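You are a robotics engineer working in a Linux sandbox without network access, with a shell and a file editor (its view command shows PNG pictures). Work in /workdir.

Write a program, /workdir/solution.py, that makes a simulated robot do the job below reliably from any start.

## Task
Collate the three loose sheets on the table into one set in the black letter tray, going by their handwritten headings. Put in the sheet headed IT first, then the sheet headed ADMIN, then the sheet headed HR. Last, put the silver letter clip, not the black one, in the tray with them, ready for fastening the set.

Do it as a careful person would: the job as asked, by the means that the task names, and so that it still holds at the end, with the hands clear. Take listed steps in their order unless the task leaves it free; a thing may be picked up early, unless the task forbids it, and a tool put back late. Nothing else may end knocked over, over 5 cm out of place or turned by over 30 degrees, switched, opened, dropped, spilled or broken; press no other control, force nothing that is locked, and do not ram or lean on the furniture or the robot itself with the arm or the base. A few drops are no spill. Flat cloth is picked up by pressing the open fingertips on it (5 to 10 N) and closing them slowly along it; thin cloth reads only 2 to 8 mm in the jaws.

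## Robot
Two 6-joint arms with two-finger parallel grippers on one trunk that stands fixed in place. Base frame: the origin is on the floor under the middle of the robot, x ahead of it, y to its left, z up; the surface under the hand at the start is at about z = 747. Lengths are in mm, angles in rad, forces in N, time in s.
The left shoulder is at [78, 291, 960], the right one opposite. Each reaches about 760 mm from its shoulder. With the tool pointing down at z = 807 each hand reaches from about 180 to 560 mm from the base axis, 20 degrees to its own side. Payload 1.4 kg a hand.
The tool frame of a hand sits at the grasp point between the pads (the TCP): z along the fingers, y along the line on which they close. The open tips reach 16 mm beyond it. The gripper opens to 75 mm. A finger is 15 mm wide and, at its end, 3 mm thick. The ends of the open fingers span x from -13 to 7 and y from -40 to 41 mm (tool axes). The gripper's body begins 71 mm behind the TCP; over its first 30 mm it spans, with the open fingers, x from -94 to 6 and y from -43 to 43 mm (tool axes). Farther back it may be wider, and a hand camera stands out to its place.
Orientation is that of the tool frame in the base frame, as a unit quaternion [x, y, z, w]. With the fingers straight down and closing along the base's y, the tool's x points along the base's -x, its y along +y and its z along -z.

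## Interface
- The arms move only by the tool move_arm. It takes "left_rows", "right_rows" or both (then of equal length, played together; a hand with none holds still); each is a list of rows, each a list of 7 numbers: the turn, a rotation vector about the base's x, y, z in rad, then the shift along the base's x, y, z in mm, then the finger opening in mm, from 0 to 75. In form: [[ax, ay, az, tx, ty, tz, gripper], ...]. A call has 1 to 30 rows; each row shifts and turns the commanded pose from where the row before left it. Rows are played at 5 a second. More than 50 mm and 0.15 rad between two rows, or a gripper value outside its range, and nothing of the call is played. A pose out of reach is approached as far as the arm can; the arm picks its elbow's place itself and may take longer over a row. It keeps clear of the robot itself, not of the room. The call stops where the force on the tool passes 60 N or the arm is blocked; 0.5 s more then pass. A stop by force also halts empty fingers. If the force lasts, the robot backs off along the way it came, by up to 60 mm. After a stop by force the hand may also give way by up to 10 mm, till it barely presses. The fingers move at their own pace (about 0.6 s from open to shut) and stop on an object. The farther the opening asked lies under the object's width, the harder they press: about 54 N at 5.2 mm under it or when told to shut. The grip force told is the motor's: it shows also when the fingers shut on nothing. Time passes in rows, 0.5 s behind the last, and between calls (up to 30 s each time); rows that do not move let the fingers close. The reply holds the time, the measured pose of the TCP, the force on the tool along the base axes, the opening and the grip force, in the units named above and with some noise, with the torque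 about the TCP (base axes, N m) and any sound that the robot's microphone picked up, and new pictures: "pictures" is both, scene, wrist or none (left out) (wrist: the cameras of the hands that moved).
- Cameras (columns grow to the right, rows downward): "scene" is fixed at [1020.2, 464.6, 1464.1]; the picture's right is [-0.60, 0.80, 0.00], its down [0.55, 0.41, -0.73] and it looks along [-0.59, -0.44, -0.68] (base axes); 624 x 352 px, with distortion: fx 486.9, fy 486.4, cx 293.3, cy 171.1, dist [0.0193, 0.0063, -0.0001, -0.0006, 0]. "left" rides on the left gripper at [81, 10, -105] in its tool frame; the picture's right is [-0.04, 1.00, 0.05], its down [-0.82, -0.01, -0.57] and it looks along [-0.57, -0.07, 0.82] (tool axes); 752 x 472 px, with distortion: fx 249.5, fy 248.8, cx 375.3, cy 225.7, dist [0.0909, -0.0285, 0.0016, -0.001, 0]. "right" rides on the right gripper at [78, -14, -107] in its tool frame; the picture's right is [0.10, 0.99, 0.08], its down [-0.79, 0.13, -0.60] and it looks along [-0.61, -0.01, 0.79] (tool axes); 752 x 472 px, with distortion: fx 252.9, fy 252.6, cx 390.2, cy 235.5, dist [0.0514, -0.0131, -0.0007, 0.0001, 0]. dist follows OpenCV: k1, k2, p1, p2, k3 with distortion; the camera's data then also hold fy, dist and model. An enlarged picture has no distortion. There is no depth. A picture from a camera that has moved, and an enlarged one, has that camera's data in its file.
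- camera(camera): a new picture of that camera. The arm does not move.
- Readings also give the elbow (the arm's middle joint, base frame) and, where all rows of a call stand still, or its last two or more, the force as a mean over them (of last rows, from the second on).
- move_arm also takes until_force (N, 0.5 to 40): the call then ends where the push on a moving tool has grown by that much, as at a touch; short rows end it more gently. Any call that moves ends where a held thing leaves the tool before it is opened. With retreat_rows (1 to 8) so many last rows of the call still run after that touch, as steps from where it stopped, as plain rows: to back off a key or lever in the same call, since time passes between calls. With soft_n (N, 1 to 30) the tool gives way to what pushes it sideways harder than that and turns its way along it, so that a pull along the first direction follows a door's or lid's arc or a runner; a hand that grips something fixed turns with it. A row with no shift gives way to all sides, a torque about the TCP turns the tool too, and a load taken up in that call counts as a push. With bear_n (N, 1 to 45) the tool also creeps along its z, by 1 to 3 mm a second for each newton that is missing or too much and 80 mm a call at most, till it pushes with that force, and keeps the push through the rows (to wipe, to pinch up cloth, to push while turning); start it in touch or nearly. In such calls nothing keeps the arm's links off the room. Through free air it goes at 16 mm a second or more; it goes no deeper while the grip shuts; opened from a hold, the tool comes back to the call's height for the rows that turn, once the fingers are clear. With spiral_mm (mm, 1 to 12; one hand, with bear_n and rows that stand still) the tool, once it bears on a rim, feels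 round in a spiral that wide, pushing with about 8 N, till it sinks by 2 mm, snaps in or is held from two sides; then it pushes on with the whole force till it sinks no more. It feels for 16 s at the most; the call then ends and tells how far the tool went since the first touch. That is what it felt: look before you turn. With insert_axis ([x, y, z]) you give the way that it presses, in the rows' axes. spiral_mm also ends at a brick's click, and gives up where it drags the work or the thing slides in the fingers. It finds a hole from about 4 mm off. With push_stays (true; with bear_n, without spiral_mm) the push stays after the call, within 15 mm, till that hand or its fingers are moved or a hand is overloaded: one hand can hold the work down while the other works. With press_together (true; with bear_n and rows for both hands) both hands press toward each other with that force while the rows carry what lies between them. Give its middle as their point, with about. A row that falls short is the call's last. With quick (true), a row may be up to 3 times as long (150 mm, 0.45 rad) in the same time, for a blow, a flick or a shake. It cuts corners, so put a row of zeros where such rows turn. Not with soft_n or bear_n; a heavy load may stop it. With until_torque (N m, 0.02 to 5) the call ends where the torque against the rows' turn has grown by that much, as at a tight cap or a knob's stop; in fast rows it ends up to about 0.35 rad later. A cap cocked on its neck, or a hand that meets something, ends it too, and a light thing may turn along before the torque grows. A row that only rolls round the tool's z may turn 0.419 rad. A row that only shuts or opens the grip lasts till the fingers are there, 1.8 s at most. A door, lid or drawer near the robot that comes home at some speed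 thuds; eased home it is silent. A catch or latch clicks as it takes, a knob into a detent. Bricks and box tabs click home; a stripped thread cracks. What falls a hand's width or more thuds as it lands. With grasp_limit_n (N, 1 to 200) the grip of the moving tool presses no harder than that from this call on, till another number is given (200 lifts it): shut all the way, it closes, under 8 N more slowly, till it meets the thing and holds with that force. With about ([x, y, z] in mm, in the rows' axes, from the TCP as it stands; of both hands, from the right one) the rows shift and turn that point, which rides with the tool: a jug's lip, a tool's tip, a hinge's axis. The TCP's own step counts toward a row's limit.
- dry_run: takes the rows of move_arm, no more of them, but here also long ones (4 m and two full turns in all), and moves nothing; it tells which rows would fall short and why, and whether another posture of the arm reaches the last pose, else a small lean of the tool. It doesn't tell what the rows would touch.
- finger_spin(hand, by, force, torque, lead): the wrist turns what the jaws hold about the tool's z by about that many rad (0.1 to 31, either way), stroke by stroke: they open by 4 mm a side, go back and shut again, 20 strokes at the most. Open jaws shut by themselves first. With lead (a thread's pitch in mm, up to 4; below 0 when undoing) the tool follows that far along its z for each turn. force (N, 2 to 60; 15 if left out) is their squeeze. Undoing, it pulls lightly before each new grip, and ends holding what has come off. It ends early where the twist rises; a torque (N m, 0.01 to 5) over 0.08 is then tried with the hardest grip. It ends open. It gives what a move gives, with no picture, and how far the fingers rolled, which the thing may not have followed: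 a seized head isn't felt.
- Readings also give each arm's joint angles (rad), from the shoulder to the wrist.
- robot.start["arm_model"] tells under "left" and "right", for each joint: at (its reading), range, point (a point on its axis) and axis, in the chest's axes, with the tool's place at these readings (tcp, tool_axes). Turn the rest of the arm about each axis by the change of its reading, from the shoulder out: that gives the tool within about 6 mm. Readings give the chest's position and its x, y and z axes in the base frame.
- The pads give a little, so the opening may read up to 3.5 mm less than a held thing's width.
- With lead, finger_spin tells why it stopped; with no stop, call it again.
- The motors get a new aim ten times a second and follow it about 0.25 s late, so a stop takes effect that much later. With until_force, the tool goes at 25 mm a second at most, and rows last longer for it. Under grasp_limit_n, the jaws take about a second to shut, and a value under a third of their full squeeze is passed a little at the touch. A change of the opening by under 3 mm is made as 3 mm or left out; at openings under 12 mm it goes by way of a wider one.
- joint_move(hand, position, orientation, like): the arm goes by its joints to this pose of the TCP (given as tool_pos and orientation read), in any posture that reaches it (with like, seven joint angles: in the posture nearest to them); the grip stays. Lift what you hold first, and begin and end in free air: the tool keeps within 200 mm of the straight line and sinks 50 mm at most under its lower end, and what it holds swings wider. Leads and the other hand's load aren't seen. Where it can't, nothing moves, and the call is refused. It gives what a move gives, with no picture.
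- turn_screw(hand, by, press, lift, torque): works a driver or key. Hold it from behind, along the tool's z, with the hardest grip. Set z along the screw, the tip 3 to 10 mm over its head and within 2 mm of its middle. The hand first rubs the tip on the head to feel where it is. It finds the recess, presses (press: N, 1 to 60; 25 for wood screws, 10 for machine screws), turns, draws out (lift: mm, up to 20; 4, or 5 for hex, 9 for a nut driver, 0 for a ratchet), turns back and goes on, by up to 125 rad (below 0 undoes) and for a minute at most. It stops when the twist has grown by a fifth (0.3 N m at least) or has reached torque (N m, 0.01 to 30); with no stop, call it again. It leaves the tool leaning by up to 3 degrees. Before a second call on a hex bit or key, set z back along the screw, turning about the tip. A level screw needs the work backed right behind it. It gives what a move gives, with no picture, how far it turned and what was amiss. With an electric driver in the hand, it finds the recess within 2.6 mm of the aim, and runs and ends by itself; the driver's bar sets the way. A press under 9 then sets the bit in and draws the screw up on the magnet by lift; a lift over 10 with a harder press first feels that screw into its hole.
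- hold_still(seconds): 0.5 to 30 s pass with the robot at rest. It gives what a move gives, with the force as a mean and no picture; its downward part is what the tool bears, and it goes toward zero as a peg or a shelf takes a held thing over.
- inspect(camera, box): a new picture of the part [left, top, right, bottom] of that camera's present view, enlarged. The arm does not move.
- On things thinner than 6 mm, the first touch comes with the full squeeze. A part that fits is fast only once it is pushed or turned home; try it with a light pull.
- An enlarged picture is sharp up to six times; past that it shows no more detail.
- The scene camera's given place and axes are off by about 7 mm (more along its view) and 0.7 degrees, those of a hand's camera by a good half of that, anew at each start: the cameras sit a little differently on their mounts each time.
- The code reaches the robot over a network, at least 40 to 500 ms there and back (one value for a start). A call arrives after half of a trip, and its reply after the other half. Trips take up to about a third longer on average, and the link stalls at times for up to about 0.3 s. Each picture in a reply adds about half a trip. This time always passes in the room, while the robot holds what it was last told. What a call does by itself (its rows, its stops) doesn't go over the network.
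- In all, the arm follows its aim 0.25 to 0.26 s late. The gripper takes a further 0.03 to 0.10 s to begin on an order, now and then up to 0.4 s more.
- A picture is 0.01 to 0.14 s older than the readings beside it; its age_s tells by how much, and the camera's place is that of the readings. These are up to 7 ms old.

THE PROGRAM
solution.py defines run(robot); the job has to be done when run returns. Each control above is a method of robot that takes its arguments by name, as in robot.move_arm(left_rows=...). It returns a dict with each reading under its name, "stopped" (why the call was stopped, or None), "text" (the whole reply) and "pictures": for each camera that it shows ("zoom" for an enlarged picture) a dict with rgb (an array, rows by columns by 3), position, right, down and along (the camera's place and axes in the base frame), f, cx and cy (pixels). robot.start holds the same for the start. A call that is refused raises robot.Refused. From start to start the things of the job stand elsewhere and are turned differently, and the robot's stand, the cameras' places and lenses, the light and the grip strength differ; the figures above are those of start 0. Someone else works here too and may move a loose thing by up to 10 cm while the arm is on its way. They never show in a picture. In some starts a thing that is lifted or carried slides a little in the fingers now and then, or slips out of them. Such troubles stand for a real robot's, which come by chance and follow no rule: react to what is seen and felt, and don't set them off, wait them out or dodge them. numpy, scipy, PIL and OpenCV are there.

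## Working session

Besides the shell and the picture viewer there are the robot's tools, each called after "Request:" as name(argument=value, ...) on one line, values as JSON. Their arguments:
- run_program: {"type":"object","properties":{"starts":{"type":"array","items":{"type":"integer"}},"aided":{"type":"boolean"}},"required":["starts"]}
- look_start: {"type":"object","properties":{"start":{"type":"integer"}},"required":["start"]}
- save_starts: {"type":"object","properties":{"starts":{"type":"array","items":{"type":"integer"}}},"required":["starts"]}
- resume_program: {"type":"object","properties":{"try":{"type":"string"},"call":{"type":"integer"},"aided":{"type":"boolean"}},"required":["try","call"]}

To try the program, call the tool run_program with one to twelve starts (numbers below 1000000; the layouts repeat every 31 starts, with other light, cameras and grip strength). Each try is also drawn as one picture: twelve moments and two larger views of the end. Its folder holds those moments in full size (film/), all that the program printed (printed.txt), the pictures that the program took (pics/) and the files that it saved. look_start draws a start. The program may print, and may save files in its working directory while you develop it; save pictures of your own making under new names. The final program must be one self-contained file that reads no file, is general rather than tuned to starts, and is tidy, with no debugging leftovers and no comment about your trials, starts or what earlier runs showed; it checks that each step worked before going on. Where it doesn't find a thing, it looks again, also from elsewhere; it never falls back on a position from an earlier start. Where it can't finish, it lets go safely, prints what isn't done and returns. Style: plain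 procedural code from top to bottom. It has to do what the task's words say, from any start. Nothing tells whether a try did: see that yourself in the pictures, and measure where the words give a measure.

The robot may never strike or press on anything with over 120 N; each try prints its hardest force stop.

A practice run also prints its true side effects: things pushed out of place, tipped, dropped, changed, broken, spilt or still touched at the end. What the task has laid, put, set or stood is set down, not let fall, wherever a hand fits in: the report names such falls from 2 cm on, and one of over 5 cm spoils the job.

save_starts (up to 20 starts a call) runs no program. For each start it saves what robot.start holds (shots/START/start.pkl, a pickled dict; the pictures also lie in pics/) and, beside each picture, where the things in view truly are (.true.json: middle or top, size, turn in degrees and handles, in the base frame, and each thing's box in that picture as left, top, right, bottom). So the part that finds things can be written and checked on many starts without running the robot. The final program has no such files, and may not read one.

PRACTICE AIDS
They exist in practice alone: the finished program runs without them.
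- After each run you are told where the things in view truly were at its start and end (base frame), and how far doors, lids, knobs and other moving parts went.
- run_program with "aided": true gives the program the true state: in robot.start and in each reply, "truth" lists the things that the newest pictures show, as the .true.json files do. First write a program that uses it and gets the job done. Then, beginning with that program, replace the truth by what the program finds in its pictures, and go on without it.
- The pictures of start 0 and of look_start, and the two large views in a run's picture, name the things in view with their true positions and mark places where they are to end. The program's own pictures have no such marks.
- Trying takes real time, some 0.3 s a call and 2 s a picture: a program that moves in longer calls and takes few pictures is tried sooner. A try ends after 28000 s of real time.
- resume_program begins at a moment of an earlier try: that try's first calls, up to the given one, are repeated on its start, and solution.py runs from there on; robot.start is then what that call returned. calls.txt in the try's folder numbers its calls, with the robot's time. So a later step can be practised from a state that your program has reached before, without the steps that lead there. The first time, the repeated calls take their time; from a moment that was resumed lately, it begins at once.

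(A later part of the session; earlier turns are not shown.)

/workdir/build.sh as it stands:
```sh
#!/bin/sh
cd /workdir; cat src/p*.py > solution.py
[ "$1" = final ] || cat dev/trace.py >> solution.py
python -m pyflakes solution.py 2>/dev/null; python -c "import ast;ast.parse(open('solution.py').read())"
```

```bash
cd /workdir && cat src/p3* src/p4*; cat dev/stand_up.py; cat dev/only_clip.py; ls runs | tail -20; ls bak
```

```text
# ---------------------------------------------------------------- the hands
# A hand is a dict with its newest readings and its error. The error changes with the arm's
# posture, so it is kept by the posture's name. All aims are true poses, not readings.

SHOULDER = {"left": np.array([60.0, 300.0]), "right": np.array([60.0, -300.0])}     # the first joints' axes
REACH = 720                                         # of the fingertips on the table, from that axis
JOINTS = [0, 1, 3, 4, 5, 6]                         # those of the arm's model that turn
LOWER_MARGIN = [0.1, 0.1, 0.5, 0.1, 0.33, 0.1]      # from their limits, and from a straight elbow or wrist
UPPER_MARGIN = [0.1, 0.1, 0.1, 0.12, 0.33, 0.1]
LEAST_WIDTH = {"sheet": 0.7, "tray": 1.5, "clip": 44.0}     # that the shut fingers read on these things
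SQUEEZE = {"sheet": 200, "tray": 200, "clip": 20}           # under more, the clip's thin edges stick in the pads


class Setback(Exception):
    """A step has not worked."""


def read(hand, reply):
    side = hand["side"]
    hand.update(tcp=np.array(reply[side + "_tool_pos"]), turn=Rotation.from_quat(reply[side + "_orientation"]),
                width=reply[side + "_width"], angles=np.array(reply[side + "_joint angles"])[JOINTS])


def new_hand(robot, side):
    hand = dict(robot=robot, side=side, opening=robot.start[side + "_width"], error=np.zeros(6), errors={})
    hand["model"] = {name: np.array(values) for name, values in robot.start["arm_model"][side].items()}
    hand["chest"] = np.array(robot.start["chest position"])
    read(hand, robot.start)
    return hand


def tool_at(hand, angles):
    """The tool's place and its rotation matrix at these joint angles."""
    model = hand["model"]
    turns = Rotation.from_rotvec(model["axis"][JOINTS] * (angles - model["at"][JOINTS])[:, None]).as_matrix()
    place, frame = model["tcp"], model["tool_axes"].T
    for turn, point in zip(turns[::-1], model["point"][JOINTS][::-1]):
        place, frame = turn @ (place - point) + point, turn @ frame
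    return hand["chest"] + place, frame


def reachable(hand, aims):
    """For each of these aims in turn, the nearest that the arm can take. The attitude gives way first."""
    def misfit(angles, place, frame):
        there, turned = tool_at(hand, angles)
        return np.r_[there - place, 25 * (turned - frame).ravel()]

    low, high = hand["model"]["range"][JOINTS].T + [LOWER_MARGIN, np.negative(UPPER_MARGIN)]
    shift, turn = hand["error"][3:], Rotation.from_rotvec(hand["error"][:3])
    angles, nearest = np.clip(hand["angles"], low, high), []
    for aim in aims:
        as_read = aim[0] - shift, (turn.inv() * aim[1]).as_matrix()
        angles = least_squares(misfit, angles, bounds=(low, high), args=as_read, xtol=1e-4, ftol=1e-4).x
        place, frame = tool_at(hand, angles)
        nearest.append((place + shift, turn * Rotation.from_matrix(frame)))
    return nearest


def in_reach(hand, aim):
    place, turn = reachable(hand, [aim])[0]
    return np.linalg.norm(place - aim[0]) < 2 and (turn * aim[1].inv()).magnitude() < 0.03


def take_posture(hand, name):
    hand["error"] = hand["errors"].setdefault(name, hand["error"].copy())


def attitude(yaw, tilt=0.0, roll=0.0):
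    """The tool rolled about its fingers, which point down and by tilt toward yaw."""
    return Rotation.from_euler("ZYZ", [yaw, np.pi - tilt, roll])


def place_of(hand):
    return hand["tcp"] + hand["error"][3:]


def attitude_of(hand):
    return Rotation.from_rotvec(hand["error"][:3]) * hand["turn"]


def tip_at(point, turn, opening=0):
    """The aim that puts the lower fingertip of a leaning tool at this point."""
    return point + turn.apply([0, np.sign(turn.as_matrix()[2, 1]) * (opening / 2 + 3), -16]), turn


def rows_for(shift, turn, pace):
    count = int(max(1, np.ceil(np.linalg.norm(shift) / pace), np.ceil(np.linalg.norm(turn) / 0.12)))
    return [np.r_[turn, shift] / count] * count


def play(hand, rows, opening=None, **options):
    """Plays these rows, and tells whether they were all in reach."""
    if opening is not None:
        hand["opening"] = opening
    rows = [[*map(float, row), float(np.clip(hand["opening"], 0, 75))] for row in rows]
    for first in range(0, len(rows), 30):
        reply = hand["robot"].move_arm(**{hand["side"] + "_rows": rows[first:first + 30]}, **options)
        read(hand, reply)
        if reply["stopped"]:
            raise Setback(f"the {hand['side']} arm was stopped: {reply['stopped']}")
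        if "out of reach" in reply["text"]:
            return False
    return True


def move(hand, *aims, opening=None, pace=35):
    """Goes through these aims (place, attitude) by pace millimetres a row, as nearly as the arm can."""
    def rows_between(one, other, pace):
        return rows_for(other[0] - one[0], (other[1] * one[1].inv()).as_rotvec(), pace)

    way = [(place_of(hand), attitude_of(hand))]
    for aim in aims:
        for row in rows_between(way[-1], aim, pace):
            way.append((way[-1][0] + row[3:], Rotation.from_rotvec(row[:3]) * way[-1][1]))
    way[1:] = reachable(hand, way[1:])
    if np.linalg.norm(way[-1][0] - aims[-1][0]) > 15:
        raise Setback(f"a place is out of the {hand['side']} hand's reach")
    for _ in range(3):
        if play(hand, [row for one, other in zip(way, way[1:]) for row in rows_between(one, other, pace + 5)], opening):
            return
        passed = np.argmin([np.linalg.norm(place - place_of(hand)) for place, _ in way[:-1]])
        way[:passed + 1] = [(place_of(hand), attitude_of(hand))]
    if np.linalg.norm(way[-1][0] - place_of(hand)) > 60:
        raise Setback(f"the {hand['side']} arm does not get any farther")


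def settle(hand, aim, pace=15, within=2.5):
    """Goes to an aim and makes up for what the joints' friction leaves of the way."""
    move(hand, aim, pace=pace)
    share = 0.7
    for _ in range(6):
        rest = aim[0] - place_of(hand)
        if np.linalg.norm(rest) < within:
            break
        nudge(hand, share * rest)
        if (aim[0] - place_of(hand)) @ rest < -0.5 * rest @ rest:      # a stretched arm overshoots
            share /= 2
    if np.linalg.norm(aim[0] - place_of(hand)) > 15:
        raise Setback(f"the {hand['side']} hand does not get to where it is needed")


def nudge(hand, shift, pace=10, yaw=0.0, opening=None):
    play(hand, rows_for(shift, yaw * UP, pace), opening)


def open_to(hand, opening):
    play(hand, [np.zeros(6)] * 3, opening)


def grip(hand, what):
    play(hand, [np.zeros(6)] * 3, 0, grasp_limit_n=SQUEEZE[what])
    check_grip(hand, what)


def check_grip(hand, what):
    if hand["width"] < LEAST_WIDTH[what]:
        raise Setback(f"the {what} is not in the fingers")


def bearing(hand, point):
    """The distance and the yaw of a point from the arm's shoulder."""
    x, y = point[:2] - SHOULDER[hand["side"]]
    return np.hypot(x, y), np.arctan2(y, x)


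def tilt_for(hand, point):
    """The least tilt at which the tool reaches this point."""
    return np.clip((bearing(hand, point)[0] - 455) / 250, 0, 1.0)


def press(hand, depth):
    """Moves the aim under a touch. The soft arm gives way upward and outward, so the aim also comes inward."""
    distance, yaw = bearing(hand, hand["tcp"])
    nudge(hand, -depth * (UP + 0.6 * ramp(distance, 300, 550) * axes(yaw)[0]), pace=5)


def touch_down(hand, depth):
    """Goes down in steps until the tool stops following, and leaves the aim this deep under the touch."""
    lag, limit = 0.0, 20.0      # until the tool is under way, its joints may merely stick
    for _ in range(35):
        before = hand["tcp"][2]
        nudge(hand, -3 * UP)
        sunk = before - hand["tcp"][2]
        lag, limit = (lag + 3 - sunk, limit) if sunk < 1.5 else (0.0, 7.0)
        if lag > limit:
            nudge(hand, (7 - min(depth, 7)) * UP)
            press(hand, max(depth, 7) - 7)
            return
    raise Setback("the hand has not met the surface under it")


def rise(hand, height):
    """Goes straight up to at least this height."""
    if place_of(hand)[2] < height - 10:
        move(hand, (np.r_[place_of(hand)[:2], height], attitude_of(hand)), pace=25)


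def look(hand):
    picture = hand["robot"].camera(camera=hand["side"])["pictures"][hand["side"]]
    return dict(make_view(picture, hand["tcp"], hand["error"]), camera=hand["side"])


def look_across(robot, error):
    picture = robot.camera(camera="scene")["pictures"]["scene"]
    return dict(make_view(picture, picture["position"], error), camera="scene")


def look_closely(robot, view, corners):
    """An enlarged view of what lies between these corners, or None if it is out of sight."""
    pixels, size = project(view, corners), view["light"].shape[::-1]
    low, high = np.clip(pixels.min(0) - 4, 0, size), np.clip(pixels.max(0) + 4, 0, size)
    if min(high - low) < 20:
        return None
    reply = robot.inspect(camera=view["camera"], box=[int(value) for value in (*low, *high)])
    return dict(picture=reply["pictures"]["zoom"], tcp=view["tcp"], error=view["error"])


# ---------------------------------------------------------------- looking round
# The world is a dict with the tray and its place, the table's front edge, the sheets on either side of the tray and
# the scene camera's error. That camera tells what has moved; a hand's camera then tells the hand's error.

LOOKOUTS = {    # x, y, z, yaw and tilt of the tool
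    "left": [(390, 350, 1000, -1.5, 0.0), (300, 180, 1020, 0.6, 0.15), (330, 380, 1020, 0.3, 0.2),
             (420, 520, 975, -0.9, 0.0)],
    "right": [(370, -370, 1030, 1.4, 0.1), (500, -270, 1020, 1.4, 0.35), (380, -250, 1020, 0.1, 0.2)],
}
ROUNDS = {"left": (2, 0, 3, 1), "right": (0, 1, 2)}     # the lookouts, from the one where the hand stands aside


def landmarks(world):
    return [world["tray"], world["table"], *world["sheets"]["left"], *world["sheets"]["right"]]


def go_to_lookout(hand, number):
    *place, yaw, tilt = LOOKOUTS[hand["side"]][number]
    rise(hand, TABLE_HEIGHT + 180)
    take_posture(hand, "lookout")
    move(hand, (np.array(place, float), attitude(yaw, tilt)), opening=0)


def stand_aside(hand):
    go_to_lookout(hand, ROUNDS[hand["side"]][0])


def adjust(views, world):
    """Fits the views' errors and the things' poses together, with the table's height and the tray's size."""
    tray, *others = landmarks(world)
    free = [(view["error"], np.zeros(6), SCENE_ERROR if view["camera"] == "scene" else HAND_ERROR) for view in views]
    free.append((tray["pose"], np.r_[tray["pose"][:2], TABLE_HEIGHT, tray["pose"][3:]], LOOSE + [0, 0, 8, 0, 0.1]))
    refine([(view, landmarks(world)) for view in views], free + loosened(others), (12, 8, 5, 4))


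def read_world(views):
    """The world as these views show it, or None if they do not show the tray and the table's edge."""
    tray = search(views[:1], "tray", [500, 50, TABLE_HEIGHT, 0, 1.08], [200, 280, 0, np.pi / 2, 0.14], 20000)
    world = dict(tray=tray, scene_error=views[0]["error"])
    for used in (views[:1], views):
        for view in used[1:]:
            aim_view(view, landmarks(world))
            adjust([views[0], view], world)
        front = [*to_base(tray["pose"], [-300, 0, 0]), tray["pose"][3], 1]
        world["table"] = search(used, "table", front, [100, 100, 0, 0.4, 0])
        world["sheets"] = {side: find_sheets(used, world, side) for side in SHOULDER}
        adjust(used, world)
    return world if shown(views, tray) > 0.45 and shown(views, world["table"]) > 0.25 else None


def survey(robot, hands):
    for number in range(3):
        for hand in hands.values():
            go_to_lookout(hand, number)
        world = read_world([look_across(robot, np.zeros(6)), *map(look, hands.values())])
        if world:
            return dict(world, tray_place=world["tray"]["pose"].copy())
    raise Setback("the letter tray is not to be seen")


def follow(view, world, thing):
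    """Finds the thing anew if the view shows that it has left its place."""
    view = without(view, [other for other in landmarks(world) if other is not thing and other["kind"] != "table"])
    if bare(view, thing) > 0.06 or shown([view], thing) < 0.3:
        found = search([view], thing["kind"], thing["pose"], [130, 130, 0, 0.6, 0], 8000)
        gone = bare(view, found) < bare(view, thing) - 0.06
        if shown([view], found) > (0.3 if gone else 0.65):
            refine([(view, [found])], loosened([found]))
            thing["pose"][:] = found["pose"]
    refine([(view, [thing])], [(thing["pose"], thing["pose"].copy(), LOOSE / 10)], (5, 3))


def watch(robot, world, *sheets):
    """Takes a picture with the scene camera, and follows the tray and these sheets in it."""
    scene = look_across(robot, world["scene_error"])
    for thing in (world["tray"], *sheets):
        follow(scene, world, thing)
    if bare(scene, world["tray"]) > 0.4:
        raise Setback("the letter tray is no longer to be seen")
    return scene


def fit_hand(hand, world, views, sheets):
    """Fits the hand's error and the poses of these sheets to the scene camera's view and the hand's."""
    scene, view = views
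    free = [(view["error"], np.zeros(6), HAND_ERROR), *loosened(sheets)]
    refine([(view, landmarks(world)), (scene, sheets)], free, (16, 10, 6, 4))
    hand["error"][:] = view["error"]


def sight(hand, world, *sheets):
    """Looks with the scene camera and the hand's, and brings the hand's error and these sheets up to date."""
    views = [watch(hand["robot"], world, *sheets), look(hand)]
    aim_view(views[1], landmarks(world))
    fit_hand(hand, world, views, sheets)
    if any(shown(views, sheet) < 0.15 for sheet in sheets):
        raise Setback("the sheet is no longer where it was seen")
    return views


def look_over(hand, world, number):
    """Finds the sheets on the hand's side anew, from this lookout."""
    go_to_lookout(hand, number)
    scene = watch(hand["robot"], world)
    world["sheets"][hand["side"]] = find_sheets([scene], world, hand["side"])
    views = [scene, look(hand)]
    aim_view(views[1], landmarks(world))
    fit_hand(hand, world, views, world["sheets"][hand["side"]])
    world["sheets"][hand["side"]] = find_sheets(views, world, hand["side"])
    fit_hand(hand, world, views, world["sheets"][hand["side"]])
    return views


def read_heading(robot, views, pose):
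    """The heading that these views show best on a sheet at this pose, or None, and how clearly."""
    closer = [look_closely(robot, view, corners_of(pose, SHEET)) for view in views]
    scores = [item for view in closer if view for item in heading_scores(view, pose).items()]
    return max([(None, 0), *((word, score - LEGIBLE[word]) for word, score in scores)], key=lambda item: item[1])


def find_headed(hands, world, heading):
    """The sheet with this heading, and the hand on its side of the tray."""
    sides = sorted(hands, key=lambda side: not world["sheets"][side])
    for number, side in itertools.product(range(3), sides):
        hand = hands[side]
        views = look_over(hand, world, number)
        readings = [(*read_heading(hand["robot"], views, sheet["pose"]), sheet) for sheet in world["sheets"][side]]
        readings = [(score, sheet) for word, score, sheet in readings if word == heading]
        if readings:
            return hand, max(readings, key=lambda reading: reading[0])[1]
    raise Setback(f"no sheet headed {heading} is to be seen")
def file_sheet(hands, world, heading):
    if heading != 'HR': return
    hand = hands['left']; stand_aside(hands['right']); z = world['tray']['pose'][2]
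    for _ in range(5):
        clip = find_clip(hand, world); take_clip(hand, world, clip); nudge(hand, 60 * UP)
        toward = attitude_of(hand).apply([1, 0, 0]) @ axes(clip['pose'][3])[0] > 0
        turn = attitude(0.35, 1.42) if toward else attitude(1.7, -1.35)
        move(hand, (np.array([470, 440, z + 150]), turn)); settle(hand, (np.array([470, 440, z + (88 if toward else 85)]), turn), within=4)
        open_to(hand, 70); rise(hand, z + 200); stand_aside(hand)
        T = hand['robot'].camera(camera='scene')['truth'] + hand['robot'].camera(camera='left')['truth']
        c = [d['centre'] for d in T if d['name'] == 'letter clip' and d['centre'][0] < 900][0]
        print('## DROPPED', toward, c, c[2] - z)
        if c[2] - z > 17: return
def file_sheet(hands, world, heading): pass
049_start1033
049_start1034
049_start1035
049_start1036
049_start1037
049_start1038
049_start1039
050_start1030
051_start1030
052_start1038
053_start1038
054_start1038
055_start1038
056_start1030
057_start1030
058_start1038
059_start1028
059_start1029
059_start1035
059_start1039
final_a.py
final_b.py
final_c.py
src_013
src_020
src_024
src_027
src_031
src_033
src_039
src_045
src_047
src_048
src_b
```

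```bash
cd /workdir && cat dev/t_near.py; cat dev/t_replay.py; cat dev/trace.py; ls runs/059*
```

```text
import sys,glob,re,pickle,numpy as np
sys.path.insert(0,'/workdir'); import solution as S
rows=[]
for f in sorted(glob.glob('runs/03[349]_*/log.txt')+glob.glob('runs/04*_*/log.txt')+glob.glob('runs/05*_*/log.txt')):
    prev=None
    for l in open(f):
        m=re.search(r'## clips (\w+) v(\d+) .*?clip\((-?\d+),(-?\d+),(-?\d+) (.*?)\) fit(\S+) shine(\S+) hand (\S+)',l)
        if not m: continue
        p=np.array([float(m[3]),float(m[4]),float(m[5]),np.radians(float(m[6])),1])
        if m[1]=='clip_near':
            d=pickle.load(open(f'{f[:-8]}/view{int(m[2]):03d}.pkl','rb')); v=S.make_view(d['picture'],d['tcp'],d['error'])
            g=S.flatten(v,S.ground_of(v,d['world'],'lying clip'),p,(20,20),2,10).mean()
            rows.append((f[5:-8],m[2],prev[0]=='find_clip',np.linalg.norm(p[:2]-prev[1][:2]),np.degrees(abs(S.wrap(p[3]-prev[1][3]))),float(m[7]),float(m[7])-prev[2],g,S.depth_in_tray(d['world'],dict(pose=p)),eval(m[9])[2]))
        prev=(m[1],p,float(m[7]))
pickle.dump(rows,open('/tmp/near.pkl','wb'))
for first in (True,False):
    A=np.array([r[3:8] for r in rows if r[2]==first]); print(first,len(A)); print(np.percentile(A,[0,2,10,50,90,98,100],axis=0).T.round(2).tolist())
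for r in rows:
    if not r[2] and r[3]>10 or r[5]<0.47 or r[7]>0.75: print(*r[:3],np.round(r[3:],2).tolist())
import sys,json,cv2,numpy as np
sys.path.insert(0,'/workdir'); import solution as S
np.set_printoptions(precision=1,suppress=True,linewidth=200)
def load(run,name,err=np.zeros(6)):
    p={k:(np.array(v) if isinstance(v,list) else v) for k,v in json.load(open(f'runs/{run}/pics/{name}.json')).items()}
    p['rgb']=cv2.imread(f'runs/{run}/pics/{name}.png')[...,::-1].copy(); cam=name.split('_')[1]
    tcp=p['position']+(0 if cam=='scene' else 132*p['along'])
    return dict(S.make_view(p,tcp,err),camera=cam)
if __name__=='__main__':
    run=sys.argv[1]; ns=list(map(int,sys.argv[3:]))
    w=S.read_world([load(run,'%03d_scene'%ns[0]),load(run,'%03d_left'%(ns[0]+1)),load(run,sys.argv[2])])
    print([ (t['kind'],t['pose']) for t in S.landmarks(w)])
    hand=dict(error=np.zeros(6))
    for n in ns:
        sc,v=load(run,'%03d_scene'%n,w['scene_error']),load(run,'%03d_left'%(n+1),hand['error'])
        S.aim_view(v,S.landmarks(w)); S.fit_hand(hand,w,[sc,v],[])
        print(n,np.degrees(v['error'][:3]),v['error'][3:],[round(S.shown([v],t),2) for t in S.landmarks(w)])
        for src,kind in [(a,b) for b in S.CLIP_STANCES for a in (sc,v)]:
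            for c in S.find_clips(src,w,kind,S.SHOULDER['left']+[400,0],370):
                k=S.fit_clip(v,kind,c['pose'],[25,25,0,np.pi,0])
                print('   ',kind,src['camera'],c['pose'][:2],'%.2f %.2f'%(c['fit'],c['shine']),'->',k['pose'][:2],round(np.degrees(k['pose'][3])),'%.2f %.2f'%(k['fit'],k['shine']),'g%.2f'%S.flatten(v,S.ground_of(v,w,kind),k['pose'],(20,20),2,10).mean())


# ---- dev trace
import sys, time, pickle, traceback, functools
np.set_printoptions(precision=1, suppress=True, linewidth=220)
_S = dict(calls=0, views=[], world=None, t0=None)
def _i(a): return str(np.round(a).astype(int).tolist()).replace(' ', '')
def _e(e): return '(%.1f %.1f %.1f|%d %d %d)' % (*np.degrees(e[:3]), *np.round(e[3:]))
def _p(t): p = t['pose']; return '%s(%.0f,%.0f,%.0f %.1f%s)' % (t['kind'], *p[:3], np.degrees(p[3]), ' s%.3f' % p[4] if t['kind'] == 'tray' else '')
class _Robot:
    def __init__(s, r): s.r = r
    def __getattr__(s, n):
        f = getattr(s.r, n)
        if n in ('start', 'Refused'): return f
        def g(**k):
            r = f(**k); _S['calls'] += 1
            who = '/'.join(x.name for x in traceback.extract_stack()[:-1] if x.name in _NAMES and x.name not in ('play', 'run', 'attempt'))[-46:]
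            if n == 'move_arm':
                h = 'left' if 'left_rows' in k else 'right'; R = np.array(k[h + '_rows'])
                print('  ', _S['calls'], who, h[0], _i(R[:, 3:6].sum(0)), '->', np.array(r[h + '_tool_pos']), 'F', _i(r[h + '_force']), 'w', r[h + '_width'], (r['stopped'] or ''), 'SHORT ' + ' '.join(l for l in r['text'].splitlines() if 'short' in l or 'reach' in l) + str(r[h + '_joint angles']) if 'short' in r['text'] or 'reach' in r['text'] else '')
            if n == 'dry_run': print('  ', _S['calls'], who, r['text'][:200])
            return r
        return g
def _truth(tag):
    if 'truth' not in _S['robot'].start: return
    T = _S['robot'].camera(camera='scene')['truth']; t = [t for t in T if t['name'] in ('letter tray', 'tray')]
    if t: _S["T"] = np.array([*t[0].get('centre', t[0].get('top'))[:2], _S['T'][2] if 'T' in _S else [x for x in t if x['name'] == 'letter tray'][0]['foot_top_z'][0], np.radians(t[0]['yaw'] + 90), 1])
    if 'T' in _S: print('## TRUE', tag, _i(_S['T'][:3]), round(np.degrees(_S['T'][3])), *[_i(to_own(_S['T'], d['own_corners'])) + str(d['lies_open']) for d in T if d['name'] == 'document'], *[(d['centre'], d['yaw'] + 90) for d in T if d['name'] == 'letter clip' and d['centre'][0] < 900])
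def _wrap(name, after):
    if name not in globals(): return
    f = globals()[name]
    def g(*a, **k):
        r = f(*a, **k); after(r, *a); return r
    globals()[name] = g
_NAMES = {k for k, v in globals().items() if callable(v) and k[0] != '_'}
def _keep(v, tag, things):
    _S['views'].append(1); n = len(_S['views'])
    pickle.dump(dict(tag=tag, call=_S['calls'], picture=v['picture'], tcp=v['tcp'], error=v['error'], things=things, world=_S['world']), open('view%03d.pkl' % n, 'wb')); return 'v%d' % n
def _sight(vs, hand, world, *loose):
    _S['world'] = world; who = [x.name for x in traceback.extract_stack() if x.name in _NAMES][-1]
    if loose and not isinstance(loose[0], dict): loose = world['sheets'][hand['side']]; who += ':over'
    print('##', _S['calls'], who, hand['side'][0], *[_keep(v, who, landmarks(world)) for v in vs], _e(vs[1]['error']), ' '.join('%d/%d' % (100 * shown(vs[:1], t), 100 * shown(vs[1:], t)) for t in landmarks(world)), *map(_p, loose))
_wrap('sight', _sight); _wrap('look_over', _sight)
def _world(w, vs):
    _S['world'] = w; L = landmarks(w) if w else []
    print('##', _S['calls'], 'world', *[_keep(v, 'world', L) + _e(v['error']) for v in vs], *[_p(t) + '%.2f' % shown(vs, t) for t in L])
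_wrap('read_world', _world)
_follow = follow
def follow(v, w, t):
    a = t['pose'].copy(); b = shown([v], t); _follow(v, w, t)
    if abs(a - t['pose']).max() > 5: print('## MOVED', _keep(v, 'follow', landmarks(w)), _p(t), 'by', _i(to_own(a, t['pose'][:3])[:2]), '%.2f>%.2f' % (b, shown([v], t)))
_wrap('find_clips', lambda r, v, *a: _S.update(last=_keep(v, 'clip', r)))
for _n in ('find_clip', 'clip_near'): _wrap(_n, lambda t, h, *a, n=_n: print('## clips', n, _S['last'], _p(t), 'fit%.2f shine%.2f' % (t['fit'], t['shine']), 'hand', _i(to_own(t['pose'], place_of(h) + attitude_of(h).apply([-3, 0, 14])))))
_wrap('heading_scores', lambda r, v, pose, *a: print('## heading', _keep(v, 'head', [dict(kind='sheet', pose=pose)]), *['%.2f' % x for x in r.values()]))
for _n in ('survey', 'draw_clip_nearer', 'stroke', 'scoop', 'take_at_edge', 'take_clip', 'file_sheet', 'add_clip'):
    _wrap(_n, lambda r, *a, n=_n: (print('##', _S['calls'], n, 'done cpu', round(time.process_time())), _truth(n)))
_ptb = put_tray_back
def put_tray_back(h, w):
    c = _S['calls']; _ptb(h, w)
    if _S['calls'] > c: print('## put_tray_back done'); _truth('put_tray_back')
_run = run
def run(robot):
    out = sys.stdout; sys.stdout = open('log.txt', 'w', buffering=1); _S['robot'] = _Robot(robot)
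    try: _run(_S['robot'])
    except Exception: traceback.print_exc(file=sys.stdout); print(traceback.format_exc()[-300:], file=out)
runs/059_start1028:
calls.txt
film
film.png
log.txt
pics
printed.txt
solution.py
view001.pkl
view002.pkl
view003.pkl
view004.pkl
view005.pkl
view006.pkl
view007.pkl
view008.pkl
view009.pkl
view010.pkl
view011.pkl
view012.pkl
view013.pkl
view014.pkl
view015.pkl
view016.pkl
view017.pkl
view018.pkl
view019.pkl
view020.pkl
view021.pkl
view022.pkl
view023.pkl
view024.pkl
view025.pkl
view026.pkl
view027.pkl
view028.pkl
view029.pkl
view030.pkl
view031.pkl
view032.pkl
view033.pkl
view034.pkl
view035.pkl
view036.pkl
view037.pkl
view038.pkl
view039.pkl
view040.pkl
view041.pkl
view042.pkl
view043.pkl
view044.pkl
view045.pkl
view046.pkl
view047.pkl
view048.pkl
view049.pkl
view050.pkl
view051.pkl
view052.pkl
view053.pkl
view054.pkl
view055.pkl
view056.pkl
view057.pkl
view058.pkl
view059.pkl
view060.pkl
view061.pkl
view062.pkl
view063.pkl
view064.pkl
view065.pkl
view066.pkl
view067.pkl
view068.pkl
view069.pkl
view070.pkl
view071.pkl
view072.pkl
view073.pkl
view074.pkl
view075.pkl
view076.pkl
view077.pkl
view078.pkl
view079.pkl
view080.pkl
view081.pkl
view082.pkl
view083.pkl
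view084.pkl
view085.pkl
view086.pkl
view087.pkl
view088.pkl
view089.pkl
view090.pkl
view091.pkl
view092.pkl
view093.pkl
view094.pkl
view095.pkl
view096.pkl
view097.pkl
view098.pkl
view099.pkl
view100.pkl
view101.pkl
view102.pkl
view103.pkl
view104.pkl
view105.pkl
view106.pkl
view107.pkl
view108.pkl
view109.pkl
view110.pkl
view111.pkl
view112.pkl
view113.pkl
view114.pkl
view115.pkl
view116.pkl
view117.pkl
view118.pkl
view119.pkl
view120.pkl
view121.pkl
view122.pkl
view123.pkl
view124.pkl
view125.pkl
view126.pkl
view127.pkl
view128.pkl
view129.pkl
view130.pkl
view131.pkl
view132.pkl
view133.pkl
view134.pkl
view135.pkl
view136.pkl
view137.pkl
view138.pkl
view139.pkl
view140.pkl
view141.pkl
view142.pkl
view143.pkl
view144.pkl
view145.pkl
view146.pkl
view147.pkl
view148.pkl
view149.pkl
view150.pkl
view151.pkl
view152.pkl
view153.pkl
view154.pkl
view155.pkl
view156.pkl
view157.pkl
view158.pkl
view159.pkl
view160.pkl
view161.pkl
view162.pkl
view163.pkl
view164.pkl
view165.pkl
view166.pkl
view167.pkl
view168.pkl
view169.pkl
view170.pkl
view171.pkl
view172.pkl
view173.pkl
view174.pkl
view175.pkl
view176.pkl
view177.pkl
view178.pkl
view179.pkl
view180.pkl
view181.pkl
view182.pkl
view183.pkl
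view184.pkl
view185.pkl
view186.pkl
view187.pkl
view188.pkl
view189.pkl
view190.pkl
view191.pkl
view192.pkl
view193.pkl
view194.pkl
view195.pkl
view196.pkl
view197.pkl
view198.pkl
view199.pkl
view200.pkl
view201.pkl
view202.pkl
view203.pkl
view204.pkl
view205.pkl
view206.pkl
view207.pkl
view208.pkl
view209.pkl
view210.pkl
view211.pkl
view212.pkl
view213.pkl
view214.pkl
view215.pkl
view216.pkl
view217.pkl
view218.pkl
view219.pkl
view220.pkl
view221.pkl
view222.pkl
view223.pkl
view224.pkl
view225.pkl
view226.pkl
view227.pkl
view228.pkl
view229.pkl
view230.pkl
view231.pkl
view232.pkl
view233.pkl
view234.pkl

runs/059_start1029:
calls.txt
film
film.png
log.txt
pics
printed.txt
solution.py
view001.pkl
view002.pkl
view003.pkl
view004.pkl
view005.pkl
view006.pkl
view007.pkl
view008.pkl
view009.pkl
view010.pkl
view011.pkl
view012.pkl
view013.pkl
view014.pkl
view015.pkl
view016.pkl
view017.pkl
view018.pkl
view019.pkl
view020.pkl
view021.pkl
view022.pkl
view023.pkl
view024.pkl
view025.pkl
view026.pkl
view027.pkl
view028.pkl
view029.pkl
view030.pkl
view031.pkl
view032.pkl
view033.pkl
view034.pkl
view035.pkl
view036.pkl
view037.pkl
view038.pkl
view039.pkl
view040.pkl
view041.pkl
view042.pkl
view043.pkl
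view044.pkl
view045.pkl
view046.pkl
view047.pkl
view048.pkl
view049.pkl
view050.pkl
view051.pkl
view052.pkl
view053.pkl
view054.pkl
view055.pkl
view056.pkl
view057.pkl
view058.pkl
view059.pkl
view060.pkl
view061.pkl
view062.pkl
view063.pkl
view064.pkl
view065.pkl
view066.pkl
view067.pkl
view068.pkl
view069.pkl
view070.pkl
view071.pkl
view072.pkl
view073.pkl
view074.pkl
view075.pkl
view076.pkl
view077.pkl
view078.pkl
view079.pkl
view080.pkl
view081.pkl
view082.pkl
view083.pkl
view084.pkl
view085.pkl
view086.pkl
view087.pkl
view088.pkl
view089.pkl
view090.pkl
view091.pkl
view092.pkl
view093.pkl
view094.pkl
view095.pkl
view096.pkl
view097.pkl
view098.pkl
view099.pkl
view100.pkl
view101.pkl
view102.pkl
view103.pkl
view104.pkl
view105.pkl
view106.pkl
view107.pkl
view108.pkl
view109.pkl
view110.pkl
view111.pkl
view112.pkl
view113.pkl
view114.pkl
view115.pkl
view116.pkl
view117.pkl
view118.pkl
view119.pkl
view120.pkl
view121.pkl
view122.pkl
view123.pkl
view124.pkl
view125.pkl
view126.pkl
view127.pkl
view128.pkl
view129.pkl
view130.pkl
view131.pkl
view132.pkl
view133.pkl
view134.pkl
view135.pkl
view136.pkl
view137.pkl
view138.pkl
view139.pkl
view140.pkl
view141.pkl
view142.pkl
view143.pkl
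view144.pkl
view145.pkl
view146.pkl
view147.pkl
view148.pkl
view149.pkl
view150.pkl
view151.pkl
view152.pkl
view153.pkl
view154.pkl
view155.pkl
view156.pkl
view157.pkl
view158.pkl
view159.pkl
view160.pkl
view161.pkl
view162.pkl
view163.pkl
view164.pkl
view165.pkl
view166.pkl
view167.pkl
view168.pkl
view169.pkl
view170.pkl
view171.pkl
view172.pkl
view173.pkl
view174.pkl
view175.pkl
view176.pkl
view177.pkl
view178.pkl
view179.pkl
view180.pkl
view181.pkl
view182.pkl
view183.pkl
view184.pkl
view185.pkl
view186.pkl
view187.pkl
view188.pkl
view189.pkl
view190.pkl
view191.pkl
view192.pkl
view193.pkl
view194.pkl
view195.pkl
view196.pkl
view197.pkl
view198.pkl
view199.pkl
view200.pkl
view201.pkl
view202.pkl
view203.pkl
view204.pkl
view205.pkl
view206.pkl
view207.pkl
view208.pkl
view209.pkl
view210.pkl
view211.pkl
view212.pkl
view213.pkl
view214.pkl
view215.pkl
view216.pkl
view217.pkl
view218.pkl
view219.pkl
view220.pkl
view221.pkl
view222.pkl
view223.pkl
view224.pkl
view225.pkl
view226.pkl
view227.pkl
view228.pkl
view229.pkl
view230.pkl
view231.pkl
view232.pkl
view233.pkl
view234.pkl
view235.pkl
view236.pkl
view237.pkl
view238.pkl
view239.pkl
view240.pkl
view241.pkl
view242.pkl
view243.pkl
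view244.pkl
view245.pkl
view246.pkl
view247.pkl
view248.pkl
view249.pkl
view250.pkl
view251.pkl
view252.pkl
view253.pkl
view254.pkl
view255.pkl
view256.pkl
view257.pkl
view258.pkl
view259.pkl
view260.pkl
view261.pkl
view262.pkl
view263.pkl
view264.pkl

runs/059_start1035:
calls.txt
film
film.png
log.txt
pics
printed.txt
solution.py
view001.pkl
view002.pkl
view003.pkl
view004.pkl
view005.pkl
view006.pkl
view007.pkl
view008.pkl
view009.pkl
view010.pkl
view011.pkl
view012.pkl
view013.pkl
view014.pkl
view015.pkl
view016.pkl
view017.pkl
view018.pkl
view019.pkl
view020.pkl
view021.pkl
view022.pkl
view023.pkl
view024.pkl
view025.pkl
view026.pkl
view027.pkl
view028.pkl
view029.pkl
view030.pkl
view031.pkl
view032.pkl
view033.pkl
view034.pkl
view035.pkl
view036.pkl
view037.pkl
view038.pkl
view039.pkl
view040.pkl
view041.pkl
view042.pkl
view043.pkl
view044.pkl
view045.pkl
view046.pkl
view047.pkl
view048.pkl
view049.pkl
view050.pkl

runs/059_start1039:
calls.txt
film
film.png
log.txt
pics
printed.txt
solution.py
view001.pkl
view002.pkl
view003.pkl
view004.pkl
view005.pkl
view006.pkl
view007.pkl
view008.pkl
view009.pkl
view010.pkl
view011.pkl
view012.pkl
view013.pkl
view014.pkl
view015.pkl
view016.pkl
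view017.pkl
view018.pkl
view019.pkl
view020.pkl
view021.pkl
view022.pkl
view023.pkl
view024.pkl
view025.pkl
view026.pkl
view027.pkl
view028.pkl
view029.pkl
view030.pkl
view031.pkl
view032.pkl
view033.pkl
view034.pkl
view035.pkl
view036.pkl
view037.pkl
view038.pkl
view039.pkl
view040.pkl
view041.pkl
view042.pkl
view043.pkl
view044.pkl
view045.pkl
```

```bash
cd /workdir && export OMP_NUM_THREADS=1 && ./build.sh final && grep -E "## (clips|DROPPED|TRUE)|Setback" runs/059_start1039/log.txt | cut -c1-170 | head -50; echo; grep -E "## (clips|DROPPED)|Setback" runs/059_start1035/log.txt | cut -c1-170 | head -40
```

```text
## TRUE survey [491,141,750] 52 [[-141,413,2],[-200,212,3],[85,128,0],[144,329,6]]1.0 [[-159,-227,2],[-82,-422,0],[195,-313,1],[117,-118,4]]1.0 [[-81,-213,0],[-31,-416,2]
## clips find_clip v7 lying clip(431,447,751 158.9) fit0.60 shine0.66 hand [65,99,249]
## clips clip_near v8 lying clip(430,450,751 159.8) fit0.60 shine0.57 hand [-9,1,133]
## clips clip_near v9 lying clip(430,450,751 160.4) fit0.65 shine0.48 hand [-7,0,75]
## clips clip_near v10 lying clip(430,449,751 161.0) fit0.69 shine0.46 hand [-8,-1,40]
## TRUE take_clip [491,141,750] 52 [[-141,413,2],[-200,212,3],[85,128,0],[144,329,6]]1.0 [[-159,-227,2],[-82,-422,0],[195,-313,1],[117,-118,4]]1.0 [[-81,-213,0],[-31,-416
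## DROPPED True [470.0, 436.0, 775.0] 23.59366473968953
## clips find_clip v14 lying clip(484,439,751 -154.0) fit0.61 shine0.77 hand [157,-11,258]
Setback: the clip is no longer where it was seen
## clips find_clip v19 lying clip(485,439,751 -154.4) fit0.60 shine0.73 hand [161,-15,256]
Setback: the clip is no longer where it was seen
## clips find_clip v24 lying clip(485,440,751 -154.2) fit0.62 shine0.74 hand [161,-13,259]
## clips clip_near v25 lying clip(472,437,751 -155.8) fit0.48 shine0.77 hand [-16,4,130]
## clips clip_near v26 lying clip(478,438,751 -155.4) fit0.49 shine0.66 hand [-5,-1,75]
## clips clip_near v27 lying clip(483,439,751 -155.2) fit0.52 shine0.58 hand [-2,-2,42]
## clips clip_near v28 lying clip(482,438,751 -155.9) fit0.54 shine0.59 hand [-8,-2,40]
Setback: the clip is not in the fingers
## clips find_clip v32 lying clip(482,439,751 -155.1) fit0.62 shine0.76 hand [157,-11,255]
Setback: the clip is no longer where it was seen
## clips find_clip v37 lying clip(482,439,751 -155.3) fit0.61 shine0.80 hand [160,-9,255]
## clips clip_near v38 lying clip(465,446,751 -155.5) fit0.47 shine0.79 hand [-19,16,131]
## clips clip_near v39 lying clip(478,435,751 -156.3) fit0.53 shine0.59 hand [0,-15,69]
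## clips clip_near v40 lying clip(480,435,751 -157.4) fit0.52 shine0.59 hand [-6,-2,42]
Setback: the clip is not in the fingers
## clips find_clip v44 lying clip(479,440,751 -158.1) fit0.62 shine0.77 hand [157,-1,255]
Setback: the clip is no longer where it was seen

## clips find_clip v7 lying clip(442,455,757 -170.0) fit0.58 shine0.64 hand [117,62,241]
## clips clip_near v8 lying clip(442,461,757 -163.8) fit0.62 shine0.60 hand [-5,6,128]
## clips clip_near v9 lying clip(440,463,757 -165.6) fit0.58 shine0.48 hand [-11,2,79]
## clips clip_near v10 lying clip(441,462,757 -163.2) fit0.65 shine0.38 hand [-6,-1,40]
## DROPPED True [552.0, 415.0, 761.0] 4.464763263661212
## clips find_clip v14 lying clip(546,408,757 161.6) fit0.62 shine0.69 hand [190,93,252]
## clips clip_near v15 lying clip(559,406,757 158.3) fit0.57 shine0.50 hand [22,17,124]
## clips clip_near v16 lying clip(565,406,757 160.0) fit0.63 shine0.40 hand [0,1,72]
## clips clip_near v17 lying clip(563,404,757 162.1) fit0.66 shine0.39 hand [-8,-2,40]
## DROPPED True [483.0, 378.0, 765.0] 8.464763263661212
## clips find_clip v21 lying clip(462,371,757 167.3) fit0.54 shine0.73 hand [126,15,252]
## clips clip_near v22 lying clip(485,370,757 133.0) fit0.47 shine0.40 hand [8,12,127]
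## clips clip_near v23 lying clip(483,368,757 140.3) fit0.54 shine0.49 hand [-7,-1,79]
## clips clip_near v24 lying clip(482,369,757 141.4) fit0.49 shine0.54 hand [-9,1,41]
Setback: the clip is not in the fingers
## clips find_clip v29 lying clip(459,373,757 159.3) fit0.54 shine0.67 hand [124,37,251]
Setback: the clip is no longer where it was seen
## clips find_clip v34 lying clip(459,373,757 160.1) fit0.52 shine0.66 hand [119,33,248]
Setback: the clip is no longer where it was seen
## clips find_clip v39 lying clip(459,373,757 160.5) fit0.51 shine0.68 hand [121,32,250]
Setback: the clip is no longer where it was seen
## clips find_clip v44 lying clip(459,370,757 166.8) fit0.52 shine0.72 hand [123,14,250]
Setback: the clip is no longer where it was seen
## clips find_clip v49 lying clip(459,372,757 160.8) fit0.53 shine0.69 hand [121,30,249]
Setback: the clip is no longer where it was seen
```

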